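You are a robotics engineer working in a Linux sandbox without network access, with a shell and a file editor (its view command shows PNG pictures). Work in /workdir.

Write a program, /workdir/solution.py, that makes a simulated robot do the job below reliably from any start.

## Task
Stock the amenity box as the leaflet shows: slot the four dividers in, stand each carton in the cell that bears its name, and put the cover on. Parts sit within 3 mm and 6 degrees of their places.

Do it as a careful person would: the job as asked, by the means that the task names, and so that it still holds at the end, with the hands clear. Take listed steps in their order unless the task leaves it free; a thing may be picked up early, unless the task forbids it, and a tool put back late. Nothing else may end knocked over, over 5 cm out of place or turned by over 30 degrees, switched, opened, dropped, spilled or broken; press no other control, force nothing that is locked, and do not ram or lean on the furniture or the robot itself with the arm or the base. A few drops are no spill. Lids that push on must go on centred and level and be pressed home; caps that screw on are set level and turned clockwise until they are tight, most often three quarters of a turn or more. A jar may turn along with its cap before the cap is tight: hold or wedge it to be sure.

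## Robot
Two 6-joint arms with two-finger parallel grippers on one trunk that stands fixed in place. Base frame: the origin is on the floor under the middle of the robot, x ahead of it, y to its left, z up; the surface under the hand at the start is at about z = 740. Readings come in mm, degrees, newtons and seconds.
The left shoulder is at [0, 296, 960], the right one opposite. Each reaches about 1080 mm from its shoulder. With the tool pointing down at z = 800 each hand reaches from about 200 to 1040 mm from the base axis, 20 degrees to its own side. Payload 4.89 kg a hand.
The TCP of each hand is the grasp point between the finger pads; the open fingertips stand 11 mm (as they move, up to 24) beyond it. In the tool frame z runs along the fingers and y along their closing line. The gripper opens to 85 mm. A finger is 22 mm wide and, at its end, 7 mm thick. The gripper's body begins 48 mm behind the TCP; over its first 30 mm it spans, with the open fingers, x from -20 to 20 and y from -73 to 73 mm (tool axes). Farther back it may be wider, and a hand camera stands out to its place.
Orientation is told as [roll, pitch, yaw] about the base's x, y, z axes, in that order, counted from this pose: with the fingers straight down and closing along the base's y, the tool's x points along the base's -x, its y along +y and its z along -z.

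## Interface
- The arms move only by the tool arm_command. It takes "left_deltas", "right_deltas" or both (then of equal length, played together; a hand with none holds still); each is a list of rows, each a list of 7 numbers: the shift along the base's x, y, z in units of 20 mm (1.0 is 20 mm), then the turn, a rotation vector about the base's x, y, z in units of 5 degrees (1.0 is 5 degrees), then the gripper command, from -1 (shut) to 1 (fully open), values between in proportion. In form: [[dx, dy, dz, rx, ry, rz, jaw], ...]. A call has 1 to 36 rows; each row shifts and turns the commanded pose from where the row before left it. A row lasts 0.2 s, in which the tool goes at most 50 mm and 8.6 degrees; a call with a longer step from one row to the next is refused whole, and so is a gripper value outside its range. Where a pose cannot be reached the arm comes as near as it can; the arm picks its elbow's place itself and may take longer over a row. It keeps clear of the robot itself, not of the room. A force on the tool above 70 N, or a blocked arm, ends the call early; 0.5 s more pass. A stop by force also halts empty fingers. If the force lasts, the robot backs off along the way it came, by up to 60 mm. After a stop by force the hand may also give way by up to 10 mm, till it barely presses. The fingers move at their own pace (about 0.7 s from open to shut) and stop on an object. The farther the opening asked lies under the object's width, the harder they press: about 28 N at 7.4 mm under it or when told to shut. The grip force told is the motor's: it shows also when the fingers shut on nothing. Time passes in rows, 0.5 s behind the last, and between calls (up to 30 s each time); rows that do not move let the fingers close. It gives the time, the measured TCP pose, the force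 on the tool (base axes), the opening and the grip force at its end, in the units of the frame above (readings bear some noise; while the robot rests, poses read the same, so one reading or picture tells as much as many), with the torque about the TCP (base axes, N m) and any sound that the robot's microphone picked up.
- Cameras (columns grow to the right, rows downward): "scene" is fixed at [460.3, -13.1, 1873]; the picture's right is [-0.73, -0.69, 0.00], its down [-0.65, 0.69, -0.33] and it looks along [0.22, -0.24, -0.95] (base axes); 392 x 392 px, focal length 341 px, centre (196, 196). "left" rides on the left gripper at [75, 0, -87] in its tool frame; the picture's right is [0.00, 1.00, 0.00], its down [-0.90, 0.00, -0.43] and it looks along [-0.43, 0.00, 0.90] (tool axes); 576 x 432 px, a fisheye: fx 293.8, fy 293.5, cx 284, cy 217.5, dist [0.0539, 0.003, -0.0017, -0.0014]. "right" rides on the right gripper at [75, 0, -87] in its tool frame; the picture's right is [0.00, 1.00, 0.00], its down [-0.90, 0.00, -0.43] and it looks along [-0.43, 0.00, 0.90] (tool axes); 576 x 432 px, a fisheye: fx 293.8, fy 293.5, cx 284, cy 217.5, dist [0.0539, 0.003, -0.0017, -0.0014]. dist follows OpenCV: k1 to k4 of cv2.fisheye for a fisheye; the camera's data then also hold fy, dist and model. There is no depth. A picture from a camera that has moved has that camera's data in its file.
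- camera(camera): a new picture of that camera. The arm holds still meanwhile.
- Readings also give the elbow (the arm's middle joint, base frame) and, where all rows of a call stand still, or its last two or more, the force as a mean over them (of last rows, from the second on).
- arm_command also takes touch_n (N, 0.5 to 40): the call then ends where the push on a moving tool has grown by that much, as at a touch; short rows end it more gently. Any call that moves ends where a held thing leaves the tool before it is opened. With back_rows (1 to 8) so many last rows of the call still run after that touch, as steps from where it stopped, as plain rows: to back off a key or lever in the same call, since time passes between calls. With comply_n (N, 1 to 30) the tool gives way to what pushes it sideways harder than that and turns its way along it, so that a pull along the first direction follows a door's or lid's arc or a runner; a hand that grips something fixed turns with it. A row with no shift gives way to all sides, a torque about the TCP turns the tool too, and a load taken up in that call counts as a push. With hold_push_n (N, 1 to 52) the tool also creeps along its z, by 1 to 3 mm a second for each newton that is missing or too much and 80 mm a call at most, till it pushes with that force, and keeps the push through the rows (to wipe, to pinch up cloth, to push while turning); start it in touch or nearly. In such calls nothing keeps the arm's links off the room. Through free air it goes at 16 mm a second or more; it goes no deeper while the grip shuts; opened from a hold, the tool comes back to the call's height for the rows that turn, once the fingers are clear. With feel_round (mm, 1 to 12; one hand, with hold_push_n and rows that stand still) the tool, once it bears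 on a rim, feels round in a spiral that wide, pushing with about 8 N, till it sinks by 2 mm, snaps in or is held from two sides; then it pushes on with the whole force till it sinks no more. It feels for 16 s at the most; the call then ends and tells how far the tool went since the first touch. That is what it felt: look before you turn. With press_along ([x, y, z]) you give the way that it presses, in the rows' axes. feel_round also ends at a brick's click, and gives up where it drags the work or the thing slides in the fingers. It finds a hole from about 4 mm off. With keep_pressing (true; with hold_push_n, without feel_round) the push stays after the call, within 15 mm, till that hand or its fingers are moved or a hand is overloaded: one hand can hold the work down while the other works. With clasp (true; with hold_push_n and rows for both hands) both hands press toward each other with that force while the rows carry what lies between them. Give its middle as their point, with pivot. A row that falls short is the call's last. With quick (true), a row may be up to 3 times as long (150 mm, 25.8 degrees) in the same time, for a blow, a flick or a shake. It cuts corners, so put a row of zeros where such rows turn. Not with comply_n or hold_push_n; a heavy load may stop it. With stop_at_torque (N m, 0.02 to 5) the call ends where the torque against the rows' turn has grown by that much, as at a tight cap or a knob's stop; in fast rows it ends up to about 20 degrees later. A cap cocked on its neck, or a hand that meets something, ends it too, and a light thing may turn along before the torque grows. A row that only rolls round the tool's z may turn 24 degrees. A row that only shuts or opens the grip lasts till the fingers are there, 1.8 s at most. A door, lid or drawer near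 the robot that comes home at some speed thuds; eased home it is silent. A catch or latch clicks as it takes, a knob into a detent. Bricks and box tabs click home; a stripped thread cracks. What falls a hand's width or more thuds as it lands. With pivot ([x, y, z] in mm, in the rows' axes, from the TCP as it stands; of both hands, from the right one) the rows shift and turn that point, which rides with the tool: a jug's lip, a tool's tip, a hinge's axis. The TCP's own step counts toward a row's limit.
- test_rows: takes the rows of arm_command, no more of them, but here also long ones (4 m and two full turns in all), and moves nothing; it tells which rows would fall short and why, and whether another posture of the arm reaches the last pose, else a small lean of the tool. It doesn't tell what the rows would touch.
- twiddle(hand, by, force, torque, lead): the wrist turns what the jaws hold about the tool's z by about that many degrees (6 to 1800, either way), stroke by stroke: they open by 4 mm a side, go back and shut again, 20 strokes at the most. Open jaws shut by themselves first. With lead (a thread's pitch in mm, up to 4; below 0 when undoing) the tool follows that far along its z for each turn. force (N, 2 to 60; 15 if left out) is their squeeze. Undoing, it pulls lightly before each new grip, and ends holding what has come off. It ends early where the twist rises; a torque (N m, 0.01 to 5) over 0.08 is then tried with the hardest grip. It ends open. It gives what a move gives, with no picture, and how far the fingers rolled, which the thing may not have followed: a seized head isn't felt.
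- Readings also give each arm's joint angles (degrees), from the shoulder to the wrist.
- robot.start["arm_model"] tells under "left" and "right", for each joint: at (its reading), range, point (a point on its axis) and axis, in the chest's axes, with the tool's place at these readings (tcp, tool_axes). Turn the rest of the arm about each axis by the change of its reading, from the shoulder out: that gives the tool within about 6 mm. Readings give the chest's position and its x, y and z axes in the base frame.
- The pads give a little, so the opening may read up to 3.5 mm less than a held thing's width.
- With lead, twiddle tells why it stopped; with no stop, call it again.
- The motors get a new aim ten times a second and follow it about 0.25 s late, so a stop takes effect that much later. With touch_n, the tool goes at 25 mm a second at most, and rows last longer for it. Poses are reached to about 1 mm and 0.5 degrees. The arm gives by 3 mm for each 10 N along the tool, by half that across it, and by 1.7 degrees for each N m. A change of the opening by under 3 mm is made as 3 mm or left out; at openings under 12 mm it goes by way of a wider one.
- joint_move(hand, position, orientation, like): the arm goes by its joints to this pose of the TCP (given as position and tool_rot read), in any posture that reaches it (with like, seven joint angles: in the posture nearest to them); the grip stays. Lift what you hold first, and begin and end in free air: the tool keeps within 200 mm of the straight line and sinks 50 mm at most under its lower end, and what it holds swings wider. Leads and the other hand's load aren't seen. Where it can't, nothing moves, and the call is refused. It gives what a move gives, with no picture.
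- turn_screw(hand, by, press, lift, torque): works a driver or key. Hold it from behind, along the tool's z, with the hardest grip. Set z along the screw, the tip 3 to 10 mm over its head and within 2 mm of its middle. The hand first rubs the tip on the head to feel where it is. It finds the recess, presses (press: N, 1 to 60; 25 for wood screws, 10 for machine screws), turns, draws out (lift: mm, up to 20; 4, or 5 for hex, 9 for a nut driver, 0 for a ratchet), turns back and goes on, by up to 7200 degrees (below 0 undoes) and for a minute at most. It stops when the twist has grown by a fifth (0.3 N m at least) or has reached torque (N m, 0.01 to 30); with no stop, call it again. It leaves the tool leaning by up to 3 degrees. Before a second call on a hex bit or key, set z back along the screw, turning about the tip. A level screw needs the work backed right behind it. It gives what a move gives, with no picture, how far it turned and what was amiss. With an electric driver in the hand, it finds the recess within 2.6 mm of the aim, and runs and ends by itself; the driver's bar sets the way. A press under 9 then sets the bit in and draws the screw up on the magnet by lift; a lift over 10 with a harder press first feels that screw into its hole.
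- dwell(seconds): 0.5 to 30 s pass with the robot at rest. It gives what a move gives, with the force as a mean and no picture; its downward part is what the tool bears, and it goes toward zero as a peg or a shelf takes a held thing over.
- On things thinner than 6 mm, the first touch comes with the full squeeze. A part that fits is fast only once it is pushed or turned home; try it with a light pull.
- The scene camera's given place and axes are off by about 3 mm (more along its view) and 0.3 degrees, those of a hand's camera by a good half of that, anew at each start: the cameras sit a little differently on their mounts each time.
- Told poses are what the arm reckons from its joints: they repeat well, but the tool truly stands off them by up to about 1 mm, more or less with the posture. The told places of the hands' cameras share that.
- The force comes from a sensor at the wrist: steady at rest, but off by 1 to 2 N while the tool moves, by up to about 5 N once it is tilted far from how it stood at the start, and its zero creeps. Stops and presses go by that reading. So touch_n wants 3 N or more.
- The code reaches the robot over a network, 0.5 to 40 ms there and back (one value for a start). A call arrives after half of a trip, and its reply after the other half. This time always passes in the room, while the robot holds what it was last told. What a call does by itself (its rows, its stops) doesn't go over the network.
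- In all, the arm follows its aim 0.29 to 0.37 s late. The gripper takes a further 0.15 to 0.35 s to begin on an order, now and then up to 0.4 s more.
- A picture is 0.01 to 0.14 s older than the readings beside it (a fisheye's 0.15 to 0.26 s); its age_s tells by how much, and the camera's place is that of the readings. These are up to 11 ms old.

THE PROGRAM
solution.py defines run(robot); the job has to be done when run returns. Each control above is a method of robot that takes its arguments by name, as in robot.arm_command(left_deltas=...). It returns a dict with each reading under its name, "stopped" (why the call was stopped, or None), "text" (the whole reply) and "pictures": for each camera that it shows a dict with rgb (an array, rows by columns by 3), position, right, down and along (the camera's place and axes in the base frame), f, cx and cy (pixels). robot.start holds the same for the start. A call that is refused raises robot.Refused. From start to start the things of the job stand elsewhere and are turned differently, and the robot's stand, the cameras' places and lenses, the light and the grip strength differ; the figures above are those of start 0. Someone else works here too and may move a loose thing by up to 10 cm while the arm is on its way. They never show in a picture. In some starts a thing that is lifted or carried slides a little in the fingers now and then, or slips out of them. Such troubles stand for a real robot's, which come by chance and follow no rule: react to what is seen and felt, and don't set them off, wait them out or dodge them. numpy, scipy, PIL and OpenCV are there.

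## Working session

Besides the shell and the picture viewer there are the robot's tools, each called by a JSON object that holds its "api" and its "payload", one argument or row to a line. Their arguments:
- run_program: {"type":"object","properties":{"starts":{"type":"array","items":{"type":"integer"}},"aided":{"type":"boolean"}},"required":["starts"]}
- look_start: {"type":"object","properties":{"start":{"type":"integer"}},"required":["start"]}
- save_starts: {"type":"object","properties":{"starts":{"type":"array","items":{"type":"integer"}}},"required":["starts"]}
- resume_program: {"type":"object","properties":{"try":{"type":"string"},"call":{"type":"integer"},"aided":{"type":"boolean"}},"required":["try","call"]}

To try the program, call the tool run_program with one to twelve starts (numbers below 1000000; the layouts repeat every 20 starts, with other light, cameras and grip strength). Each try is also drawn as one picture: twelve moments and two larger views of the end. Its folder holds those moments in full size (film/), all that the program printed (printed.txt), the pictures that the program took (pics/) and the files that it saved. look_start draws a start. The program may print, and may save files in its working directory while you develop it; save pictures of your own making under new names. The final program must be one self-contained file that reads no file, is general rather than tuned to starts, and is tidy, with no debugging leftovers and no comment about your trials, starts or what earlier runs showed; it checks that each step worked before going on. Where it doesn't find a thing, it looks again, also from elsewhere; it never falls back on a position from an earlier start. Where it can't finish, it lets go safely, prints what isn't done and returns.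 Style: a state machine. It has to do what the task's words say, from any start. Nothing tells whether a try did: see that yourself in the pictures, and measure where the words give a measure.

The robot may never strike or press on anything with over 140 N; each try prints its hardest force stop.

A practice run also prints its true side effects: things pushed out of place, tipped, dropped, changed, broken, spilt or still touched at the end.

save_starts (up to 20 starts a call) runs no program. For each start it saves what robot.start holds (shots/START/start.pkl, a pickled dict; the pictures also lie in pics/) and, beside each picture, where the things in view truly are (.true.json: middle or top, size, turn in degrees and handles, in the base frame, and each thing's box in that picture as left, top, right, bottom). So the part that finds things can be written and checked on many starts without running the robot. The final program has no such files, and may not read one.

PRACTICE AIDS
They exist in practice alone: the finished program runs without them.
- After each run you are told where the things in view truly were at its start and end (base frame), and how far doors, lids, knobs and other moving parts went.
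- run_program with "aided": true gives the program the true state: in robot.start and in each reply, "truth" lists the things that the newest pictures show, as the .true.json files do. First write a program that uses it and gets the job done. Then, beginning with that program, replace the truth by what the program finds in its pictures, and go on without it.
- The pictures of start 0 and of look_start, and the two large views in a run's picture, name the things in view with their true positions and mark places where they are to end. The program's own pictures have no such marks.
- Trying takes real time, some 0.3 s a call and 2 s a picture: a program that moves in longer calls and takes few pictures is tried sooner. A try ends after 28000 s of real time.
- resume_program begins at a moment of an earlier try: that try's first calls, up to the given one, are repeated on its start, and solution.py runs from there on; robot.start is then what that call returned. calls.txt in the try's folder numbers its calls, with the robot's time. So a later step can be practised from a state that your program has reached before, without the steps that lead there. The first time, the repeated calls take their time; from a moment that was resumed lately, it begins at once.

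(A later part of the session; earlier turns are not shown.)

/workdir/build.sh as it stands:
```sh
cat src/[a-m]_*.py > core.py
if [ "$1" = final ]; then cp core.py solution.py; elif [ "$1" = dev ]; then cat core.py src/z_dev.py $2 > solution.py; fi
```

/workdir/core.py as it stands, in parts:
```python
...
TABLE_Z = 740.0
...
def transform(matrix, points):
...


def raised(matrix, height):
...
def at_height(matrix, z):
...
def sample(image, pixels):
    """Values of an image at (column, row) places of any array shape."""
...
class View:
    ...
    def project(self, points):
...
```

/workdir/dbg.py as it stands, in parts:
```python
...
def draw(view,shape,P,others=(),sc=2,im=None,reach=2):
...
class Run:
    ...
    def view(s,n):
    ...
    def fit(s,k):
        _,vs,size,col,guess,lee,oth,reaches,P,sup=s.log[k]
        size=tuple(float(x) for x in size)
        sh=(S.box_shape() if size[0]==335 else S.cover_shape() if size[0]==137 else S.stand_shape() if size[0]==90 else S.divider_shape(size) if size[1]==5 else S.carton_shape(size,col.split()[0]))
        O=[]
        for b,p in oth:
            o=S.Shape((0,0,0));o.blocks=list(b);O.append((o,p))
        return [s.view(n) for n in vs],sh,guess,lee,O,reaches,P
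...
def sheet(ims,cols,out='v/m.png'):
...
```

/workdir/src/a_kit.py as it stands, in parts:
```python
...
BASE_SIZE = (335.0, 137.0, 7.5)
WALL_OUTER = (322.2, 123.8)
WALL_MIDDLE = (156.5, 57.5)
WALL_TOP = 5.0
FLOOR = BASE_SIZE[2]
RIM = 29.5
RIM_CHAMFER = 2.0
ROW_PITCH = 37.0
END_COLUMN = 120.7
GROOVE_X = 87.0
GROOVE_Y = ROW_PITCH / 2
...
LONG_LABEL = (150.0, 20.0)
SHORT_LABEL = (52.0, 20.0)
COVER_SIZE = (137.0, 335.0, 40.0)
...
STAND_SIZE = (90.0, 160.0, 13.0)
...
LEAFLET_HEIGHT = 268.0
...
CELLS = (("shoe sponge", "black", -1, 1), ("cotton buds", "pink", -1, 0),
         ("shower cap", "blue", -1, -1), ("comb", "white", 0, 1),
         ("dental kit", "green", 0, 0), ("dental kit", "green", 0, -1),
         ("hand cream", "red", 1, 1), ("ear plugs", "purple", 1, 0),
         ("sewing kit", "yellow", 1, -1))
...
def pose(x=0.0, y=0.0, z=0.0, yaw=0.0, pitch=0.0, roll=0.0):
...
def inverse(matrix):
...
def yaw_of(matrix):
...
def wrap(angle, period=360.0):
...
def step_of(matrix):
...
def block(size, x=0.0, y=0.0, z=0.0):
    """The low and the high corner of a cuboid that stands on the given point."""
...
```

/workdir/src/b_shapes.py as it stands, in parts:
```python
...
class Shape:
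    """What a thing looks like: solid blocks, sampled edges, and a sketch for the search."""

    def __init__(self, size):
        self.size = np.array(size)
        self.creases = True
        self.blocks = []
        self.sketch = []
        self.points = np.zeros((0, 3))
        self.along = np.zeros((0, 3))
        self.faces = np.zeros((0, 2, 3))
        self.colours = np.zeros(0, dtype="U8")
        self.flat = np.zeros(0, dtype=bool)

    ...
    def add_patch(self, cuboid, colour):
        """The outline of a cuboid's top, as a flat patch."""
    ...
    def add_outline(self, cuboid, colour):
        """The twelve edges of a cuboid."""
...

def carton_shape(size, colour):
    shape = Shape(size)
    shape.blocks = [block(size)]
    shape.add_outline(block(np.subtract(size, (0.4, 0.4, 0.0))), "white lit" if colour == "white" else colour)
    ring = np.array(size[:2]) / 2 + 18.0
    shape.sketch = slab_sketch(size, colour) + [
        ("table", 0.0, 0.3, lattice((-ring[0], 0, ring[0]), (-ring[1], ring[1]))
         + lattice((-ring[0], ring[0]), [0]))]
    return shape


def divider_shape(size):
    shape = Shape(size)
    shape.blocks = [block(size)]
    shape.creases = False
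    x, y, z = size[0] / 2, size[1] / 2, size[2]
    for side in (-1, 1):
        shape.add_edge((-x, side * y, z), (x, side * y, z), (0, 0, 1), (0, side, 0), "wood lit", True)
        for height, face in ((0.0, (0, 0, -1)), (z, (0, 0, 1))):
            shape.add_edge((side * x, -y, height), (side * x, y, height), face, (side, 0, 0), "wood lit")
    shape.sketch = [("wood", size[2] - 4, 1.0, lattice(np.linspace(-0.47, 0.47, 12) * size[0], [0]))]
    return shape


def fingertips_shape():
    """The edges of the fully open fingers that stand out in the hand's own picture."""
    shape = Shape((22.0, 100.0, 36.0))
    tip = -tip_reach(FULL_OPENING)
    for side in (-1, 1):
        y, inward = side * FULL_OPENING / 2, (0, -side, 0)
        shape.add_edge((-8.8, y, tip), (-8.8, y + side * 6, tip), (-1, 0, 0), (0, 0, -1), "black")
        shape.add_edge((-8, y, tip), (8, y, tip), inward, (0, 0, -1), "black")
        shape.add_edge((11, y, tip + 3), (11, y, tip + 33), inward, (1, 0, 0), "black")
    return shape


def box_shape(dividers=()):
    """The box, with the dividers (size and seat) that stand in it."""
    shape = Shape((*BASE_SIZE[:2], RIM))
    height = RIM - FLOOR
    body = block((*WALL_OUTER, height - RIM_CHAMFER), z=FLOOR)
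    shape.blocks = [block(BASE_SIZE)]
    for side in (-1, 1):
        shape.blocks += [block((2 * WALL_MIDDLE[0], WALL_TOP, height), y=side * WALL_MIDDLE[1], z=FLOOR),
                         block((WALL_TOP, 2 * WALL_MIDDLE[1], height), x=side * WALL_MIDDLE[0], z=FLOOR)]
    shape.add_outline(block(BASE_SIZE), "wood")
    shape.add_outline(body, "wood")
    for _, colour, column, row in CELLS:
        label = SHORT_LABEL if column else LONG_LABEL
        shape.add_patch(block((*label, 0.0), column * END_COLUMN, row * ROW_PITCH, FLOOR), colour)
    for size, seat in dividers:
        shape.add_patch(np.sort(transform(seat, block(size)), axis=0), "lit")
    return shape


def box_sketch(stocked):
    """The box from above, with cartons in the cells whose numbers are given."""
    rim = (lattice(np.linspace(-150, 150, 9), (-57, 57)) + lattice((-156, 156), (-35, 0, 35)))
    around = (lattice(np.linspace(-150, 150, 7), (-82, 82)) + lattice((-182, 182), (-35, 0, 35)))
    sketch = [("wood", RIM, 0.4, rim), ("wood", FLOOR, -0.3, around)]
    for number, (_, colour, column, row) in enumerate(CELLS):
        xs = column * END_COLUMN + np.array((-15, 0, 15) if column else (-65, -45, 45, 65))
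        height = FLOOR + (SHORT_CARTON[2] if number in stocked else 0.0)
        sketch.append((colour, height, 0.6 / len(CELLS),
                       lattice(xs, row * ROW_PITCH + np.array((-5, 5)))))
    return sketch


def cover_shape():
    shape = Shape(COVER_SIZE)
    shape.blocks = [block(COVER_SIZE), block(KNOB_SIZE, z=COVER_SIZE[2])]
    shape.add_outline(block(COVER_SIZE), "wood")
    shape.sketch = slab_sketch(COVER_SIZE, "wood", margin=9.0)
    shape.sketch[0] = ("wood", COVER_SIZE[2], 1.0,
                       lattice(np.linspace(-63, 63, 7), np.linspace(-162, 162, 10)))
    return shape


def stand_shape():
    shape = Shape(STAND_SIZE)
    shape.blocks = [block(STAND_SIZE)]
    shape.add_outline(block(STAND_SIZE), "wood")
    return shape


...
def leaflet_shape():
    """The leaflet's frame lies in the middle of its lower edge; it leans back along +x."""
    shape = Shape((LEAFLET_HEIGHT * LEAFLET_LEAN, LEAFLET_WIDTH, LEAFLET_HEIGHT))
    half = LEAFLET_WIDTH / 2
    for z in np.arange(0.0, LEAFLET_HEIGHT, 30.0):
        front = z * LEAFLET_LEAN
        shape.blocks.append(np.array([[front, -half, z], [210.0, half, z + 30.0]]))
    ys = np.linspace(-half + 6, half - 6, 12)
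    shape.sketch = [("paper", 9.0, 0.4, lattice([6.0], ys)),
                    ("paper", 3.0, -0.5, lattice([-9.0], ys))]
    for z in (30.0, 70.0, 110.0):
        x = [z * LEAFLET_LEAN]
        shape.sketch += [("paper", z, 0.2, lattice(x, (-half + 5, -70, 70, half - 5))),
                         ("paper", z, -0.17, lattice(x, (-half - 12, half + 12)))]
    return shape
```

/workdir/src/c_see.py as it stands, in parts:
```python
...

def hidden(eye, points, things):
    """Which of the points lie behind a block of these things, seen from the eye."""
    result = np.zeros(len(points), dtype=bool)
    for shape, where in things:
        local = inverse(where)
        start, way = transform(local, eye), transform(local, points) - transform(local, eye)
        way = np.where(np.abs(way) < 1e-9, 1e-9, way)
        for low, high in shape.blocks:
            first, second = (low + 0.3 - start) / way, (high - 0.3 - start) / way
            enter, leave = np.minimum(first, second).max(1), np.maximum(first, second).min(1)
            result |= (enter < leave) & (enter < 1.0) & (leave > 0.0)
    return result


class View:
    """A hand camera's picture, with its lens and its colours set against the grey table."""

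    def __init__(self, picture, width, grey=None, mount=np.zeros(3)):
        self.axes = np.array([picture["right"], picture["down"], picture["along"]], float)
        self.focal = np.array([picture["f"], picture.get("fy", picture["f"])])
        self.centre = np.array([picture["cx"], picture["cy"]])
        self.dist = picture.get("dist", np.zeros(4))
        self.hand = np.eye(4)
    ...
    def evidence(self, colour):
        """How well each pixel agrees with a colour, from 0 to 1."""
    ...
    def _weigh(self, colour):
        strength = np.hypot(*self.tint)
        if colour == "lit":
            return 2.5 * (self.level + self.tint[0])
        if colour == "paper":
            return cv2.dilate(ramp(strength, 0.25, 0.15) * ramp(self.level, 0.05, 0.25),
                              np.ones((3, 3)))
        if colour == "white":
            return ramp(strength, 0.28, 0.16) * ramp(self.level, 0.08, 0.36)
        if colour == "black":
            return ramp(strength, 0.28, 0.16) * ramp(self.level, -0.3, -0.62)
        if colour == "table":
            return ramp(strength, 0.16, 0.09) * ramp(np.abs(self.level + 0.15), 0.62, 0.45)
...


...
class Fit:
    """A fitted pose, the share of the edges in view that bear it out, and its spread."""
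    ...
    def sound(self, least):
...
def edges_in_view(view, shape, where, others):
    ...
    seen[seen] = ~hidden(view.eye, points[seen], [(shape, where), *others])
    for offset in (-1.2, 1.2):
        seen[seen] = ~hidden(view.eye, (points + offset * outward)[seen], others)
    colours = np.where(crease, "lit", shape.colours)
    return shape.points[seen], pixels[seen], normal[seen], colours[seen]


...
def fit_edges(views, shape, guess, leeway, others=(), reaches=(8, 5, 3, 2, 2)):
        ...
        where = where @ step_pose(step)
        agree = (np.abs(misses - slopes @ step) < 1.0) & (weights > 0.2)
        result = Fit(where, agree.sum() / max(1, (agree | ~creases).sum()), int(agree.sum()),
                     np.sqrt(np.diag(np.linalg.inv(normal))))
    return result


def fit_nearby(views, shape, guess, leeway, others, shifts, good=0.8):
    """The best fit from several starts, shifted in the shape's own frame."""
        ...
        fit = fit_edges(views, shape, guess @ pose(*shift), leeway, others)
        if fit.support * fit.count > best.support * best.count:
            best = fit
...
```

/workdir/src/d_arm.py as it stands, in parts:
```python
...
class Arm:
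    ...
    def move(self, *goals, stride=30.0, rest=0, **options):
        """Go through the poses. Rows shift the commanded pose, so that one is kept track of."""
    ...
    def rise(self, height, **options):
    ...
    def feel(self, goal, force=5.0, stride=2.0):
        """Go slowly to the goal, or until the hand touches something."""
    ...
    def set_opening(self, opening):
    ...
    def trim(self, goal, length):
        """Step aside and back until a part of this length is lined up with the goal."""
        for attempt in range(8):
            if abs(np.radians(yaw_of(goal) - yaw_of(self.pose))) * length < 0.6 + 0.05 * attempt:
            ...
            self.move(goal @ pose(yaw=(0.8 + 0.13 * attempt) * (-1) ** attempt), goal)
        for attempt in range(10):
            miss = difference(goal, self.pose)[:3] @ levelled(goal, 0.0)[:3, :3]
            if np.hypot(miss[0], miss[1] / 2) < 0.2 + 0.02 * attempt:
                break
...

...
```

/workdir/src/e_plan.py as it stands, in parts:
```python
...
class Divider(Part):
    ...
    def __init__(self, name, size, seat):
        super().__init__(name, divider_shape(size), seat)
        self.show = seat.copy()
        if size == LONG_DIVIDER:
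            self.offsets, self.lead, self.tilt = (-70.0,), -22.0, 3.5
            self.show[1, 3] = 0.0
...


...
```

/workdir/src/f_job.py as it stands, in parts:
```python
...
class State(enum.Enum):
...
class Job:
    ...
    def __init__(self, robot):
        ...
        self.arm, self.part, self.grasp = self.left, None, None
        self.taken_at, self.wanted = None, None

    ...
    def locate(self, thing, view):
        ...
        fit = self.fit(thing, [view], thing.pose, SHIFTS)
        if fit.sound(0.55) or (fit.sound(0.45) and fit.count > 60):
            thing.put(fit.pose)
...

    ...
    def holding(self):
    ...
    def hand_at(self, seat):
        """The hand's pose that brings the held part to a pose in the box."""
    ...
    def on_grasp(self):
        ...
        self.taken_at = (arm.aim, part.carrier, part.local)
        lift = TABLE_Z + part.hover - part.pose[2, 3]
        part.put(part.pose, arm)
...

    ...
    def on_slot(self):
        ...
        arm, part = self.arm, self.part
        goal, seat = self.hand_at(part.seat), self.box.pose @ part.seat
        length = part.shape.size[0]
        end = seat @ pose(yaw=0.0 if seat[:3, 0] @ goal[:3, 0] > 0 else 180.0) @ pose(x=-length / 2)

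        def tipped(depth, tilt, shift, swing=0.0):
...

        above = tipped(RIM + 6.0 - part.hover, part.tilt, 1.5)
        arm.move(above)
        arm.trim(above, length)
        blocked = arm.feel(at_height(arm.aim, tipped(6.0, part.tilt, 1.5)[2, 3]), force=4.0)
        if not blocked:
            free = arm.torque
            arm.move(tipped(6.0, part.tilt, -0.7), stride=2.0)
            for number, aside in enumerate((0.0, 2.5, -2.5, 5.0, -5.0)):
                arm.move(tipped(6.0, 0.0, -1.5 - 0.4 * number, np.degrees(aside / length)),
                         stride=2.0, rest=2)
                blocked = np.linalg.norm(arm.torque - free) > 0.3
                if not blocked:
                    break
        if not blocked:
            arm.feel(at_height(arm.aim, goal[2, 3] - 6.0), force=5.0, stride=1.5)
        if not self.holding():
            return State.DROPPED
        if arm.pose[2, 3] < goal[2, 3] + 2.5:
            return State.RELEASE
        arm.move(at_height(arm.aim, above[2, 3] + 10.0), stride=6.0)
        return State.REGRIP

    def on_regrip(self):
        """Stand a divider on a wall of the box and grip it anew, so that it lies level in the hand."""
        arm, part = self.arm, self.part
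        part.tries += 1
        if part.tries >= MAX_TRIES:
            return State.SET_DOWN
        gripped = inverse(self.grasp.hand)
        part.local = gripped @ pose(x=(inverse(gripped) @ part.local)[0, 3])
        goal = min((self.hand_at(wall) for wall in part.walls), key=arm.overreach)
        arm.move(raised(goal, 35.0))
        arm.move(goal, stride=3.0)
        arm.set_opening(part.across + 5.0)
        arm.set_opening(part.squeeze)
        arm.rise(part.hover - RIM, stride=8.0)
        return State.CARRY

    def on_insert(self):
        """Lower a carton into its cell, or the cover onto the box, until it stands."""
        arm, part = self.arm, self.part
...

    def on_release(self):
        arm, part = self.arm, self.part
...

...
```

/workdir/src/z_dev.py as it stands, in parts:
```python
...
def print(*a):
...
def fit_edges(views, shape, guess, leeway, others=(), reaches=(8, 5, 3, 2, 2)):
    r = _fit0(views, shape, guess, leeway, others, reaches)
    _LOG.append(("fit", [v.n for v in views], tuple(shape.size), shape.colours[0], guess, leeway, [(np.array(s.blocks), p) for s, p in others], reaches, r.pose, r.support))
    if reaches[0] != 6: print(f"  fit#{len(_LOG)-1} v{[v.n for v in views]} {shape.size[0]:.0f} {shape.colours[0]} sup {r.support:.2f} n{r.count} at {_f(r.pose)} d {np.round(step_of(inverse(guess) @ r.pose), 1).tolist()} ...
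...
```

```bash
cd /workdir && python - <<'E'
def sub(f,a,b,cnt=1):
    s=open(f).read(); assert a in s,(f,a); open(f,'w').write(s.replace(a,b,cnt))
B='src/b_shapes.py'
sub(B,'''    def __init__(self, size):
        self.size = np.array(size)
''','''    def __init__(self, size, colour):
        self.size, self.colour = np.array(size), colour
''')
sub(B,"def carton_shape(size, colour):\n    shape = Shape(size)","def carton_shape(size, colour):\n    shape = Shape(size, colour)")
sub(B,"def divider_shape(size):\n    shape = Shape(size)",'def divider_shape(size):\n    shape = Shape(size, "wood")')
sub(B,"Shape((22.0, 100.0, 36.0))",'Shape((22.0, 100.0, 36.0), "black")')
sub(B,"Shape((*BASE_SIZE[:2], RIM))",'Shape((*BASE_SIZE[:2], RIM), "wood")')
sub(B,"Shape(COVER_SIZE)",'Shape(COVER_SIZE, "wood")')
sub(B,"Shape(STAND_SIZE)",'Shape(STAND_SIZE, "wood")')
sub(B,"LEAFLET_WIDTH, LEAFLET_HEIGHT))",'LEAFLET_WIDTH, LEAFLET_HEIGHT), "paper")')
C='src/c_see.py'
sub(C,'''    colours = np.where(crease, "lit", shape.colours)
''','''    alike = [(other, at) for other, at in [(shape, where), *others] if other.colour == shape.colour]
    outline = seen & ~crease & ~shape.flat
    seen[outline] = ~hidden(view.eye, (points + outward - 0.8 * sight)[outline], alike)
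    colours = np.where(crease, "lit", shape.colours)
''')
sub(C,'''        agree = (np.abs(misses - slopes @ step) < 1.0) & (weights > 0.2)
        result = Fit(where, agree.sum() / max(1, (agree | ~creases).sum()), int(agree.sum()),
''','''        agree = ((np.abs(misses - slopes @ step) < 1.0) & (weights > 0.2))[~creases]
        result = Fit(where, agree.sum() / max(1, len(agree)), int(agree.sum()),
''')
sub('src/a_kit.py','GROOVE_X = 87.0','GROOVE_X = 86.6')
sub('src/z_dev.py','[(np.array(s.blocks), p) for s, p in others]','[(np.array(s.blocks), p, s.colour) for s, p in others]')
sub('dbg.py','''        for b,p in oth:
            o=S.Shape((0,0,0));o.blocks=list(b);O.append((o,p))''','''        for b,p,*c in oth:
            o=S.Shape((0,0,0),c[0] if c else ('x' if abs(np.ptp(b[0][:,2])-34)<.1 else 'wood'));o.blocks=list(b);O.append((o,p))''')
E
sh build.sh; cat > t11.py <<'E'
from dbg import *
import sys
# box tracking test: for each logged box fit view, fit from the truth and from shifted starts
def boxcases(runs):
    for d in runs:
        R=Run(d); ks={}
        for k,e in enumerate(R.log):
            if e[0]=='fit' and e[2][0]==335 and len(e[1])==1: ks.setdefault(e[1][0],k)
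        for n,k in ks.items():
            b=[t for t in R.truth.get(n,[]) if t['name']=='amenity box']
            if not b: continue
            V,_,g,lee,O,re,P=R.fit(k)
            T=S.pose(*b[0]['centre'][:2],740,S.yaw_of(g) if abs(S.wrap(S.yaw_of(g)-b[0]['yaw']))<1 else b[0]['yaw'])
            ins=lambda p: np.linalg.norm((p-g)[:2,3])<160 and 745.5<p[2,3]<750
            D=[(tuple(np.ptp(s.blocks[0],axis=0)),S.inverse(g)@p) for s,p in O if ins(p) and np.ptp(s.blocks[0][:,1])<6]
            yield R,n,V,T,[(s,S.inverse(g)@p if ins(p) else p,ins(p)) for s,p in O],S.box_shape(D)
if __name__=='__main__':
    rows=[]
    for R,n,V,T,O,sh in boxcases(sorted(glob.glob('runs/014*'))):
        res=[]
        for sft in ((0,0),(0,7),(0,-7),(7,0),(-7,0)):
            g=T@S.pose(*sft)
            f=S.fit_edges(V,sh,g,S.ON_TABLE,[(s,g@p if i else p) for s,p,i in O])
            d=S.step_of(S.inverse(T)@f.pose); res.append((f.support,f.count,np.hypot(*d[:2]),f.spread[:2].max()))
        good=res[0]; bad=[r for r in res[1:] if r[2]>3]
        wb=max(bad,key=lambda r:r[0]*r[1]) if bad else (0,0,0,0)
        rows.append((*good,*wb))
        if good[0]<0.7 or good[2]>2.2 or wb[0]*wb[1]>0.85*good[0]*good[1]: print(R.d[5:],n,'good %.2f n%d e%.1f s%.1f | bad %.2f n%d e%.1f s%.1f'%rows[-1])
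    rows=np.array(rows); print(len(rows),np.percentile(rows[:,0],[0,5,50]),np.percentile(rows[:,2],[50,95,100]),np.percentile(rows[:,4],[50,95,100]))
E
time python t11.py | tail -40
```

```text
014_start15 10 good 0.69 n380 e0.3 s0.1 | bad 0.44 n251 e6.2 s0.2
014_start15 14 good 0.70 n427 e0.6 s0.1 | bad 0.00 n0 e0.0 s0.0
014_start15 18 good 0.56 n325 e0.7 s0.1 | bad 0.12 n57 e11.7 s0.1
014_start15 26 good 0.67 n282 e0.5 s0.1 | bad 0.48 n198 e7.0 s0.3
014_start15 38 good 0.91 n376 e0.3 s0.1 | bad 0.85 n344 e6.3 s0.3
014_start15 42 good 0.95 n142 e0.8 s0.1 | bad 0.90 n140 e9.2 s0.2
014_start15 53 good 0.61 n208 e1.0 s0.1 | bad 0.60 n202 e6.0 s0.3
014_start6 6 good 0.65 n360 e0.4 s0.1 | bad 0.42 n226 e6.7 s0.6
014_start6 10 good 0.60 n327 e0.3 s0.1 | bad 0.37 n209 e6.0 s0.2
014_start6 14 good 0.40 n266 e0.9 s0.2 | bad 0.00 n0 e0.0 s0.0
014_start6 15 good 0.44 n294 e0.8 s0.2 | bad 0.00 n0 e0.0 s0.0
014_start6 19 good 0.49 n279 e0.2 s0.2 | bad 0.00 n0 e0.0 s0.0
014_start6 20 good 0.49 n299 e0.5 s0.2 | bad 0.00 n0 e0.0 s0.0
014_start6 21 good 0.49 n300 e0.3 s0.1 | bad 0.00 n0 e0.0 s0.0
014_start6 22 good 0.50 n308 e0.2 s0.1 | bad 0.00 n0 e0.0 s0.0
014_start6 23 good 0.50 n307 e0.1 s0.1 | bad 0.00 n0 e0.0 s0.0
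014_start6 24 good 0.49 n302 e0.6 s0.2 | bad 0.00 n0 e0.0 s0.0
014_start6 32 good 0.60 n272 e1.4 s0.1 | bad 0.48 n196 e10.3 s0.1
014_start6 45 good 0.58 n231 e1.5 s0.1 | bad 0.56 n221 e9.5 s0.2
014_start6 56 good 0.58 n146 e1.6 s0.2 | bad 0.38 n90 e5.4 s0.2
014_start6 59 good 0.63 n159 e1.7 s0.2 | bad 0.37 n98 e5.5 s0.1
014_start6 62 good 0.61 n153 e1.9 s0.1 | bad 0.40 n106 e4.9 s0.2
014_start7 10 good 0.65 n356 e0.2 s0.1 | bad 0.41 n226 e6.3 s0.7
014_start7 14 good 0.62 n397 e1.1 s0.1 | bad 0.00 n0 e0.0 s0.0
014_start7 18 good 0.52 n324 e1.1 s0.1 | bad 0.18 n92 e11.5 s0.2
014_start7 19 good 0.51 n318 e1.2 s0.1 | bad 0.18 n93 e11.3 s0.2
014_start7 48 good 0.62 n305 e0.3 s0.1 | bad 0.54 n267 e10.5 s0.9
014_start7 52 good 0.97 n146 e0.4 s0.1 | bad 0.97 n146 e6.0 s0.3
014_start7 60 good 0.68 n212 e0.4 s0.1 | bad 0.42 n124 e6.1 s0.3
014_start7 68 good 0.93 n149 e1.4 s0.5 | bad 0.88 n143 e7.0 s0.6
014_start9 11 good 0.69 n378 e1.0 s0.1 | bad 0.45 n235 e6.4 s0.6
014_start9 15 good 0.62 n406 e0.4 s0.1 | bad 0.00 n0 e0.0 s0.0
014_start9 16 good 0.64 n418 e0.6 s0.1 | bad 0.00 n0 e0.0 s0.0
014_start9 20 good 0.62 n386 e0.7 s0.1 | bad 0.00 n0 e0.0 s0.0
014_start9 31 good 0.60 n270 e0.4 s0.1 | bad 0.41 n190 e9.8 s0.1
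014_start9 35 good 0.65 n191 e0.7 s0.1 | bad 0.44 n125 e7.1 s0.2
014_start9 43 good 0.53 n214 e0.6 s0.1 | bad 0.49 n199 e9.2 s0.1
014_start9 47 good 0.99 n157 e0.8 s1.3 | bad 0.94 n154 e8.5 s1.4
014_start9 55 good 0.67 n210 e1.0 s0.1 | bad 0.40 n118 e6.5 s0.1
189 [0.3672496  0.50016366 0.75044563] [0.80743749 1.545406   2.15488399] [0.44911504 0.85810526 0.97333333]
real	1m42.217s
user	1m41.942s
sys	0m0.271s
```

```bash
cd /workdir && cat > t12.py <<'E'
from t11 import *
want={('014_start6',14),('014_start15',18),('014_start9',43),('014_start15',53)}
ims=[]
for R,n,V,T,O,sh in boxcases(['runs/014_start6','runs/014_start15','runs/014_start9']):
    if (R.d[5:],n) in want:
        OO=[(s,T@p if i else p) for s,p,i in O]
        f=S.fit_edges(V,sh,T,S.ON_TABLE,OO)
        im=draw(V[0],sh,f.pose,OO,1.6)[:600]; cv2.putText(im,f'{R.d[5:]} v{n}',(5,15),0,.5,(0,255,255),1); ims.append(im)
sheet(ims,2)
E
python t12.py
```

```text
(no output)
```

View /workdir/v/m.png

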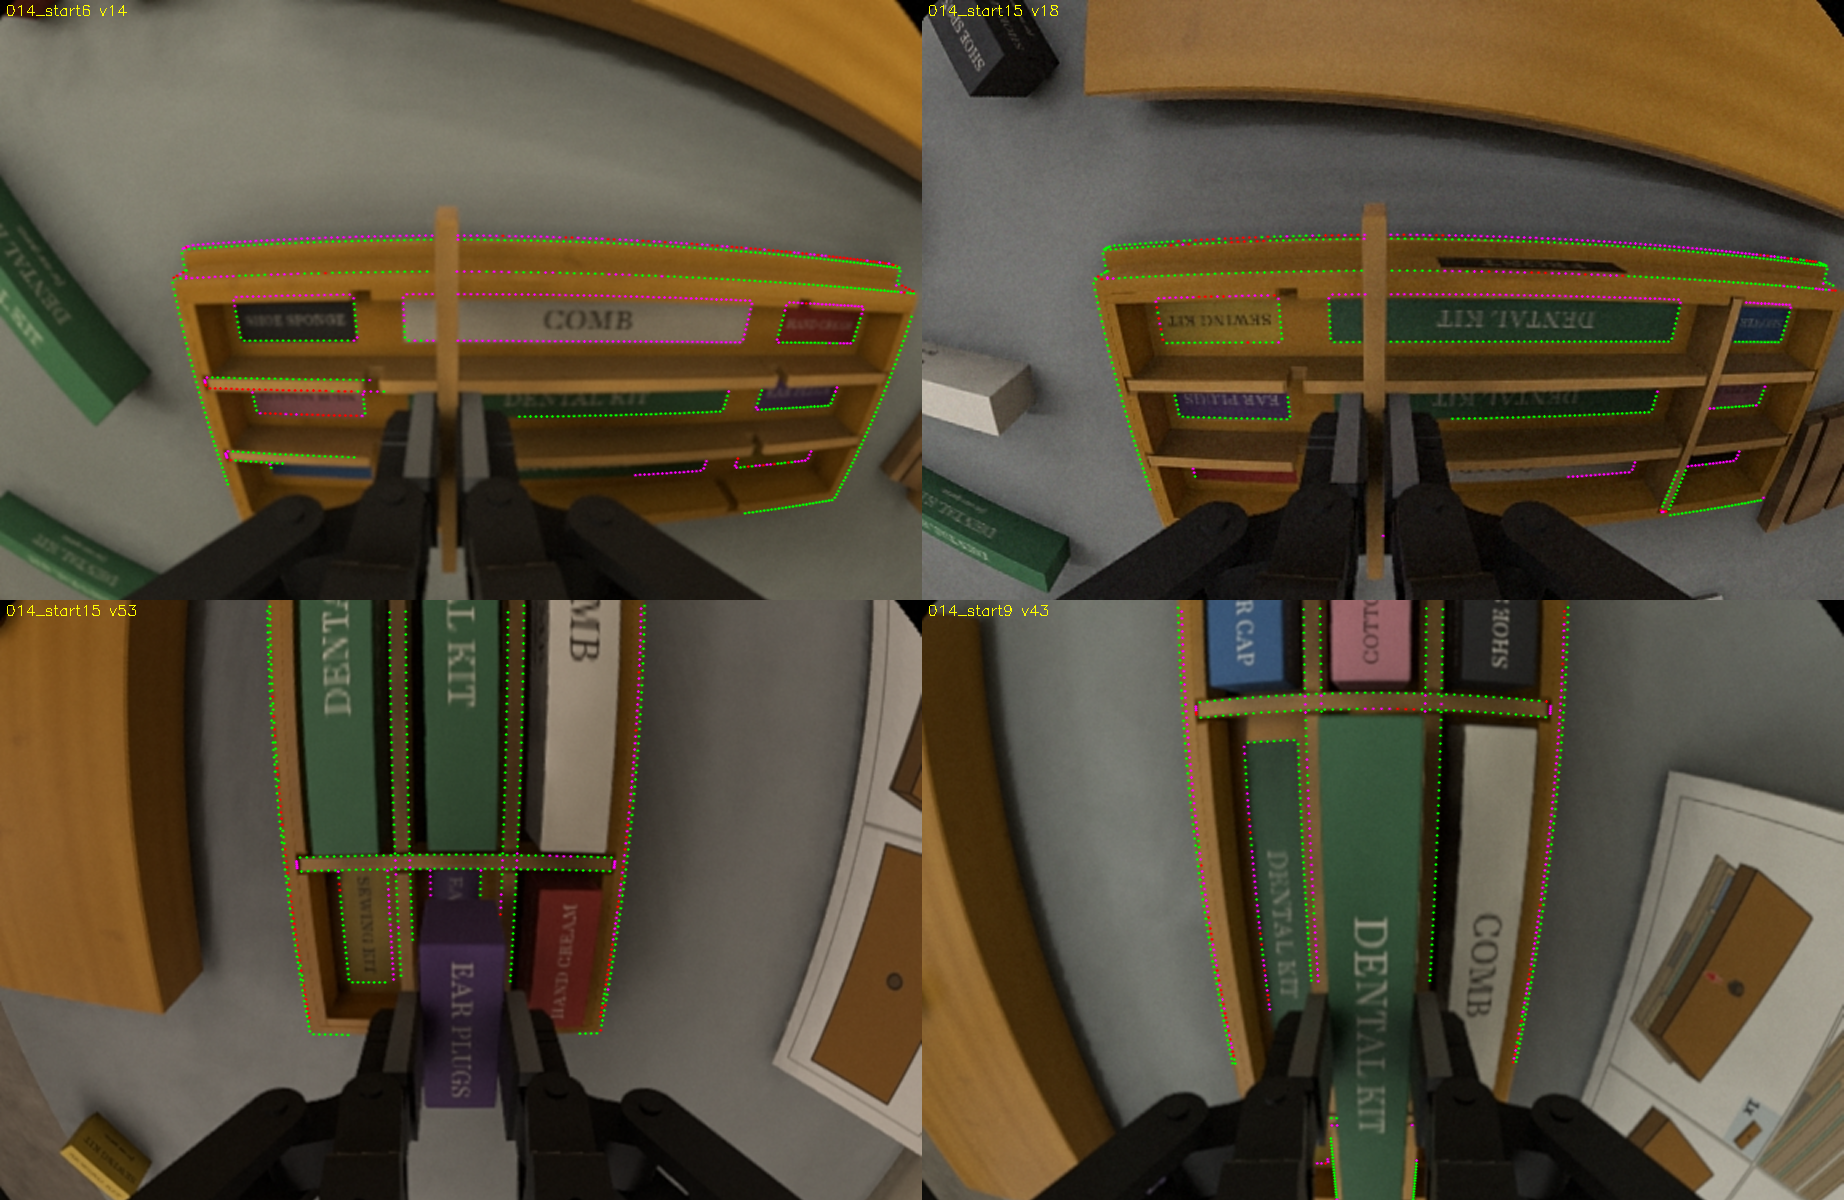

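```bash
cd /workdir && cat > t13.py <<'E'
from t11 import *
# pick views that see a corner of the box from outside at several angles
ims=[]
c=[]
for d in ['runs/014_start1','runs/014_start14','runs/014_start12']:
    R=Run(d)
    for n in R.looks:
        b=[t for t in R.truth.get(n,[]) if t['name']=='amenity box']
        if not b or n<4: continue
        v=R.view(n); T=S.pose(*b[0]['centre'][:2],740,b[0]['yaw']); e=S.transform(S.inverse(T),v.eye)
        for sx in (-1,1):
            for sy in (-1,1):
                p=np.array([sx*162,sy*63,10]); w=e-p
                px=v.project(S.transform(T,p))
                if w[0]*sx>-30 and w[1]*sy>10 and 60<px[0]<516 and 45<px[1]<300 and S.sample(v.free,px[None])[0]>0.99 and np.linalg.norm(w)<260: c.append((np.degrees(np.arctan2(w[1]*sy,w[2])),v,px,d))
c.sort(key=lambda x:x[0]); print([round(x[0]) for x in c])
for a,v,px,d in [c[i] for i in np.linspace(0,len(c)-1,6).astype(int)]:
    x,y=px.astype(int); im=cv2.resize(v.rgb[y-40:y+40,x-50:x+50,::-1],None,fx=5,fy=5,interpolation=cv2.INTER_CUBIC); im=cv2.convertScaleAbs(im,alpha=1.4)
    cv2.putText(im,'%.0f'%a,(5,15),0,.5,(0,255,255),1); ims.append(im)
sheet(ims,3)
E
python t13.py
```

```text
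[31, 33, 35, 37, 38, 39, 40, 42, 44]
```

View /workdir/v/m.png

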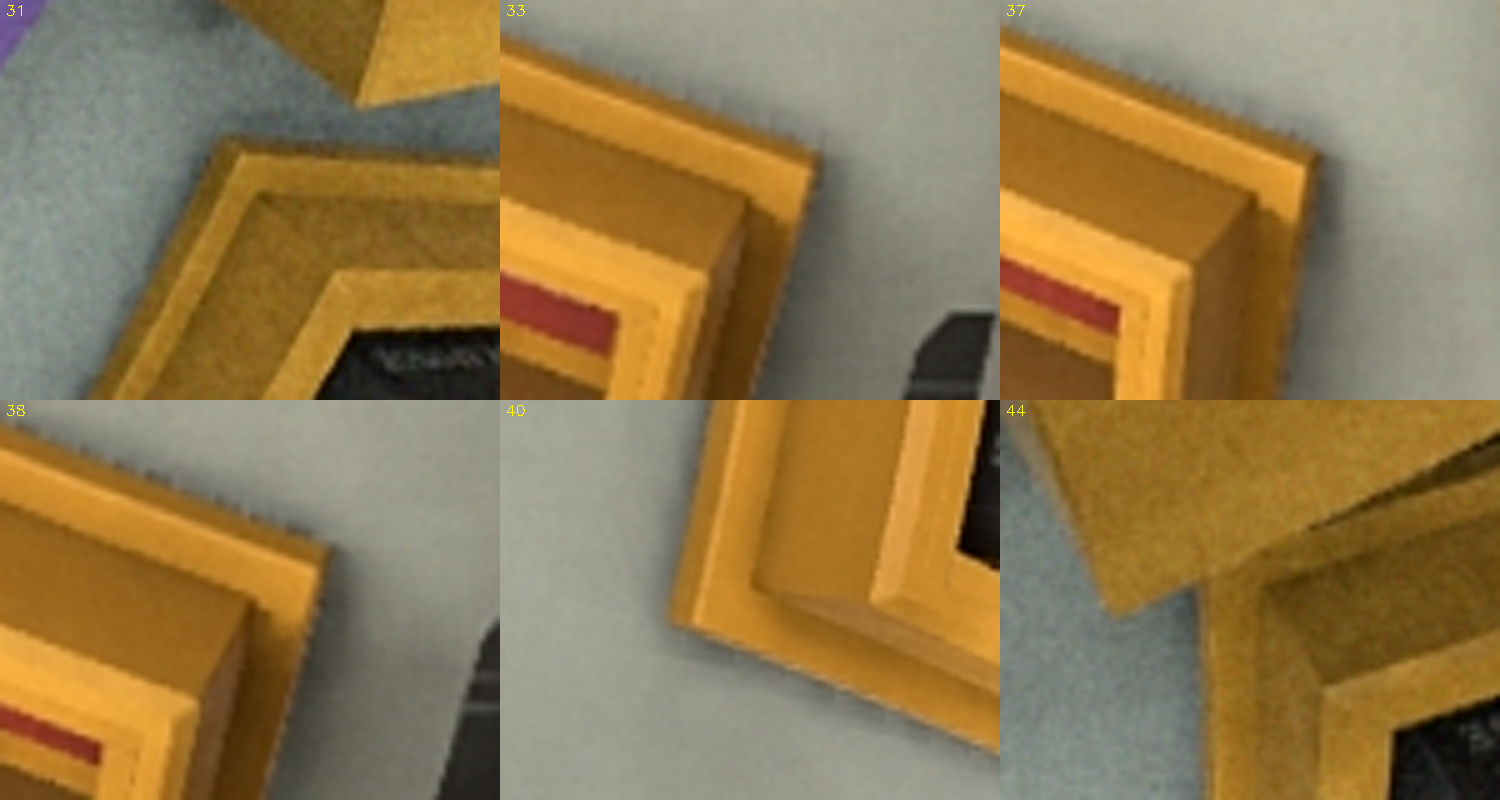

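```bash
cd /workdir && python - <<'E'
def sub(f,a,b,cnt=1):
    s=open(f).read(); assert a in s,(f,a); open(f,'w').write(s.replace(a,b,cnt))
B='src/b_shapes.py'
s=open(B).read()
i=s.index("def box_shape");j=s.index("def box_sketch")
s=s[:i]+'''def box_shape(dividers=()):
    """The box, with the dividers (size and seat) that stand in it."""
    shape = Shape((*BASE_SIZE[:2], RIM), "wood")
    shape.blocks = [block(BASE_SIZE)]
    for bevel, top in ((0.0, RIM - RIM_CHAMFER), (RIM_CHAMFER, RIM)):
        length, width = np.subtract(WALL_OUTER, 2 * bevel)
        wall, height = WALL - bevel, top - FLOOR
        for side in (-1, 1):
            shape.blocks += [block((length, wall, height), y=side * (width - wall) / 2, z=FLOOR),
                             block((wall, width, height), x=side * (length - wall) / 2, z=FLOOR)]
    shape.add_outline(block(BASE_SIZE), "wood")
    shape.add_outline(block((*WALL_OUTER, RIM - RIM_CHAMFER - FLOOR), z=FLOOR), "wood")
    for _, colour, column, row in CELLS:
        label = block((*(SHORT_LABEL if column else LONG_LABEL), 0.0),
                      column * END_COLUMN, row * ROW_PITCH, FLOOR)
        shape.add_patch(label, f"{colour} plain")
    for size, seat in dividers:
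        shape.add_patch(np.sort(transform(seat, block(size)), axis=0), "lit")
    return shape


'''+s[j:]
open(B,'w').write(s)
sub(B,"        self.creases = True\n","")
sub(B,"    shape.creases = False\n","")
sub(B,'''    def __init__(self, size, colour):
        self.size, self.colour = np.array(size), colour
''','''    def __init__(self, size, colour, creases=False):
        self.size, self.colour = np.array(size), colour
        self.creases = creases      # whether edges between two lit faces are looked for
''')
sub(B,"shape = Shape(size, colour)","shape = Shape(size, colour, creases=True)")
sub(B,'Shape(COVER_SIZE, "wood")','Shape(COVER_SIZE, "wood", creases=True)')
sub(B,'dtype="U8"','dtype=str')
sub('src/a_kit.py','WALL_MIDDLE = (156.5, 57.5)\nWALL_TOP = 5.0\n','WALL = 9.0\n')
sub('src/e_plan.py','side * WALL_MIDDLE[1]','side * middles[1]')
sub('src/e_plan.py','side * WALL_MIDDLE[0]','side * middles[0]')
sub('src/e_plan.py','''        self.show = seat.copy()
''','''        self.show = seat.copy()
        middles = np.subtract(WALL_OUTER, WALL + RIM_CHAMFER) / 2
''')
C='src/c_see.py'
sub(C,'''    for offset in (-1.2, 1.2):
        seen[seen] = ~hidden(view.eye, (points + offset * outward)[seen], others)
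''','''    for offset in (-1.2, 1.2):
        beside, flat = points + offset * outward, seen & shape.flat
        seen[flat] = ~hidden(view.eye, beside[flat], [(shape, where)])
        seen[seen] = ~hidden(view.eye, beside[seen], others)
''')
sub(C,"(points + outward - 0.8 * sight)[outline]","(points - 0.8 * sight)[outline]")
sub(C,'''        if colour == "paper":''','''        if colour == "plain":
            return 1.0 - self.evidence("wood")
        if colour == "paper":''')
s=open(C).read()
i=s.index("def hidden");j=s.index("class View")
s=s[:i]+'''def hidden(eye, points, things):
    """Which of the points lie behind a block of these things, seen from the eye."""
    result = np.zeros(len(points), dtype=bool)
    for shape, where in things:
        way = (points - eye) @ where[:3, :3]
        way = np.where(np.abs(way) < 1e-9, 1e-9, way).T
        bounds = np.array(shape.blocks) + [[0.3], [-0.3]] - (eye - where[:3, 3]) @ where[:3, :3]
        shares = bounds[..., None] / way
        enter, leave = shares.min(1).max(1), shares.max(1).min(1)
        result |= ((enter < leave) & (enter < 1.0) & (leave > 0.0)).any(0)
    return result


'''+s[j:]
open(C,'w').write(s)
E
sh build.sh; sed -i 's/if good\[0\]<0.7 or good\[2\]>2.2 or wb\[0\]\*wb\[1\]>0.85\*good\[0\]\*good\[1\]/if good[0]<0.7 or good[2]>1.8 or wb[0]*wb[1]>good[0]*good[1]/' t11.py; time python t11.py | tail -30; python t12.py
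```

```text
014_start11 6 good 0.96 n417 e1.9 s0.1 | bad 0.19 n84 e11.0 s0.4
014_start11 50 good 0.91 n205 e1.9 s0.1 | bad 0.52 n124 e5.5 s0.4
014_start11 58 good 0.91 n172 e1.8 s0.1 | bad 0.48 n98 e9.2 s0.3
014_start14 20 good 0.97 n619 e2.2 s0.1 | bad 0.11 n67 e10.3 s0.1
014_start6 56 good 0.72 n161 e2.3 s0.2 | bad 0.39 n104 e10.9 s0.3
014_start6 62 good 0.78 n176 e2.1 s0.1 | bad 0.41 n111 e10.5 s0.3
189 [0.72197309 0.80558867 0.9298893 ] [0.84096853 1.69593294 2.26162833] [0.42616034 0.87225026 0.98648649]
real	1m44.471s
user	1m44.376s
sys	0m0.264s
```

```bash
cd /workdir && python - <<'E'
def sub(f,a,b,cnt=1):
    s=open(f).read(); assert a in s,(f,a); open(f,'w').write(s.replace(a,b,cnt))
J='src/f_job.py'
sub('src/c_see.py',"if fit.support * fit.count > best.support * best.count:","if fit.support * fit.count > 1.05 * best.support * best.count:")
sub('src/c_see.py',"good=0.8","good=0.85")
sub('src/d_arm.py',"if np.hypot(miss[0], miss[1] / 2) < 0.2 + 0.02 * attempt:","if np.hypot(miss[0] / 2, miss[1]) < 0.3 + 0.03 * attempt:")
sub('src/d_arm.py',"for attempt in range(10):","for attempt in range(6):")
sub('src/d_arm.py',"for attempt in range(8):","for attempt in range(6):")
sub(J,"if fit.sound(0.55) or (fit.sound(0.45) and fit.count > 60):","if fit.sound(0.6):")
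s=open(J).read()
i=s.index("        above = tipped(");j=s.index("    def on_release")
s=s[:i]+'''        above = tipped(RIM + 6.0 - part.hover, part.tilt, 1.5)
        arm.move(above)
        arm.trim(above, length)
        blocked = arm.feel(at_height(arm.aim, tipped(6.0, part.tilt, 1.5)[2, 3]), force=12.0)
        if not blocked:
            free = arm.torque
            arm.move(tipped(6.0, part.tilt, -0.7), stride=2.0)
            for number, aside in enumerate((0.0, 2.5, -2.5, 5.0, -5.0)):
                shift, swing = -1.5 - 0.4 * number, np.degrees(aside / length)
                arm.move(tipped(6.0, 0.0, shift, swing), stride=2.0, rest=2)
                blocked = np.linalg.norm(arm.torque - free) > 0.3
                if not blocked:
                    arm.move(tipped(9.0, 0.0, shift + 1.0, swing), stride=2.0)
                    arm.feel(at_height(arm.aim, goal[2, 3] - 7.0), force=16.0, stride=1.5)
                    break
        if not self.holding():
            return State.DROPPED
        if arm.pose[2, 3] < goal[2, 3] + part.drop:
            return State.RELEASE
        arm.move(at_height(arm.aim, above[2, 3] + 10.0), stride=6.0)
        self.misses += 1
        return State.REGRIP if self.misses < 4 else State.SET_DOWN

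    def on_regrip(self):
        """Stand a divider on a wall of the box and grip it anew, so that it lies level in the hand."""
        arm, part = self.arm, self.part
        gripped = inverse(self.grasp.hand)
        part.local = gripped @ pose(x=(inverse(gripped) @ part.local)[0, 3])
        goal = min((self.hand_at(wall) for wall in part.walls), key=arm.overreach)
        arm.move(raised(goal, 35.0))
        arm.move(raised(goal, 1.0), stride=3.0)
        if arm.feel(raised(goal, -4.0), force=4.0) and self.holding():
            arm.set_opening(part.across + 5.0)
            arm.move(at_height(arm.aim, goal[2, 3]))
            arm.set_opening(part.squeeze)
        arm.rise(part.hover - RIM, stride=8.0)
        return State.CARRY

    def on_insert(self):
        """Lower a carton into its cell, or the cover onto the box, until it stands."""
        arm, part = self.arm, self.part
        goal = self.hand_at(part.seat)
        above = raised(goal, part.hover - FLOOR - 4.0)
        arm.move(above)
        if part is self.cover:
            arm.trim(above, part.shape.size[:2].max())
        arm.feel(at_height(arm.aim, goal[2, 3] - 6.0), force=5.0, stride=1.5)
        if not self.holding():
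            return State.DROPPED
        if arm.pose[2, 3] < goal[2, 3] + part.drop:
            return State.RELEASE
        arm.move(at_height(arm.aim, above[2, 3] + 4.0), stride=6.0)
        self.misses += 1
        return State.CARRY if self.misses < 2 else State.SET_DOWN

'''+s[j:]
s=s.replace("        lift = TABLE_Z","        self.misses = 0\n        lift = TABLE_Z")
s=s.replace("self.taken_at, self.wanted = None, None","self.taken_at, self.wanted, self.misses = None, None, 0")
s=s.replace('''        goal, seat = self.hand_at(part.seat), self.box.pose @ part.seat
''','''        aim = part.seat @ pose(y=(0.0, 0.0, 0.9, -0.9)[self.misses])
        goal, seat = self.hand_at(aim), self.box.pose @ aim
''')
open(J,'w').write(s)
E
sh build.sh dev; python - <<'E'
import re,glob,numpy as np
for f in sorted(glob.glob('/workdir/runs/014*/log.txt')):
    L=open(f).read().split('\n'); o=[]
    for i,l in enumerate(L):
        if l.startswith('  held'):
            d=eval(l.split(' d ')[1]); t=eval(L[i-2].split('truth ')[1]) if 'truth' in L[i-2] else []
            tilt=max([x[2] for x in t if x[0][2]>785] or [-1])
            if abs(d[0])>3 or abs(d[2])>2.5 or tilt>2 or 'False' in l: o.append((d[0],d[2],d[4],tilt))
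    print(f[14:-8],o)
E
```

```text
014_start1 [(-0.4, -2.1, 2.2, 3), (6.2, -1.1, -3.6, 4)]
014_start10 []
014_start11 [(-4.2, -2.0, -1.2, 0)]
014_start12 []
014_start13 []
014_start14 [(-0.3, -3.9, 0.1, 0)]
014_start15 []
014_start6 [(4.9, -1.3, 0.4, 0)]
014_start7 [(0.3, -3.4, -0.3, 0)]
014_start9 [(0.6, -0.2, 0.0, 4), (1.0, -4.4, -0.4, 0)]
```

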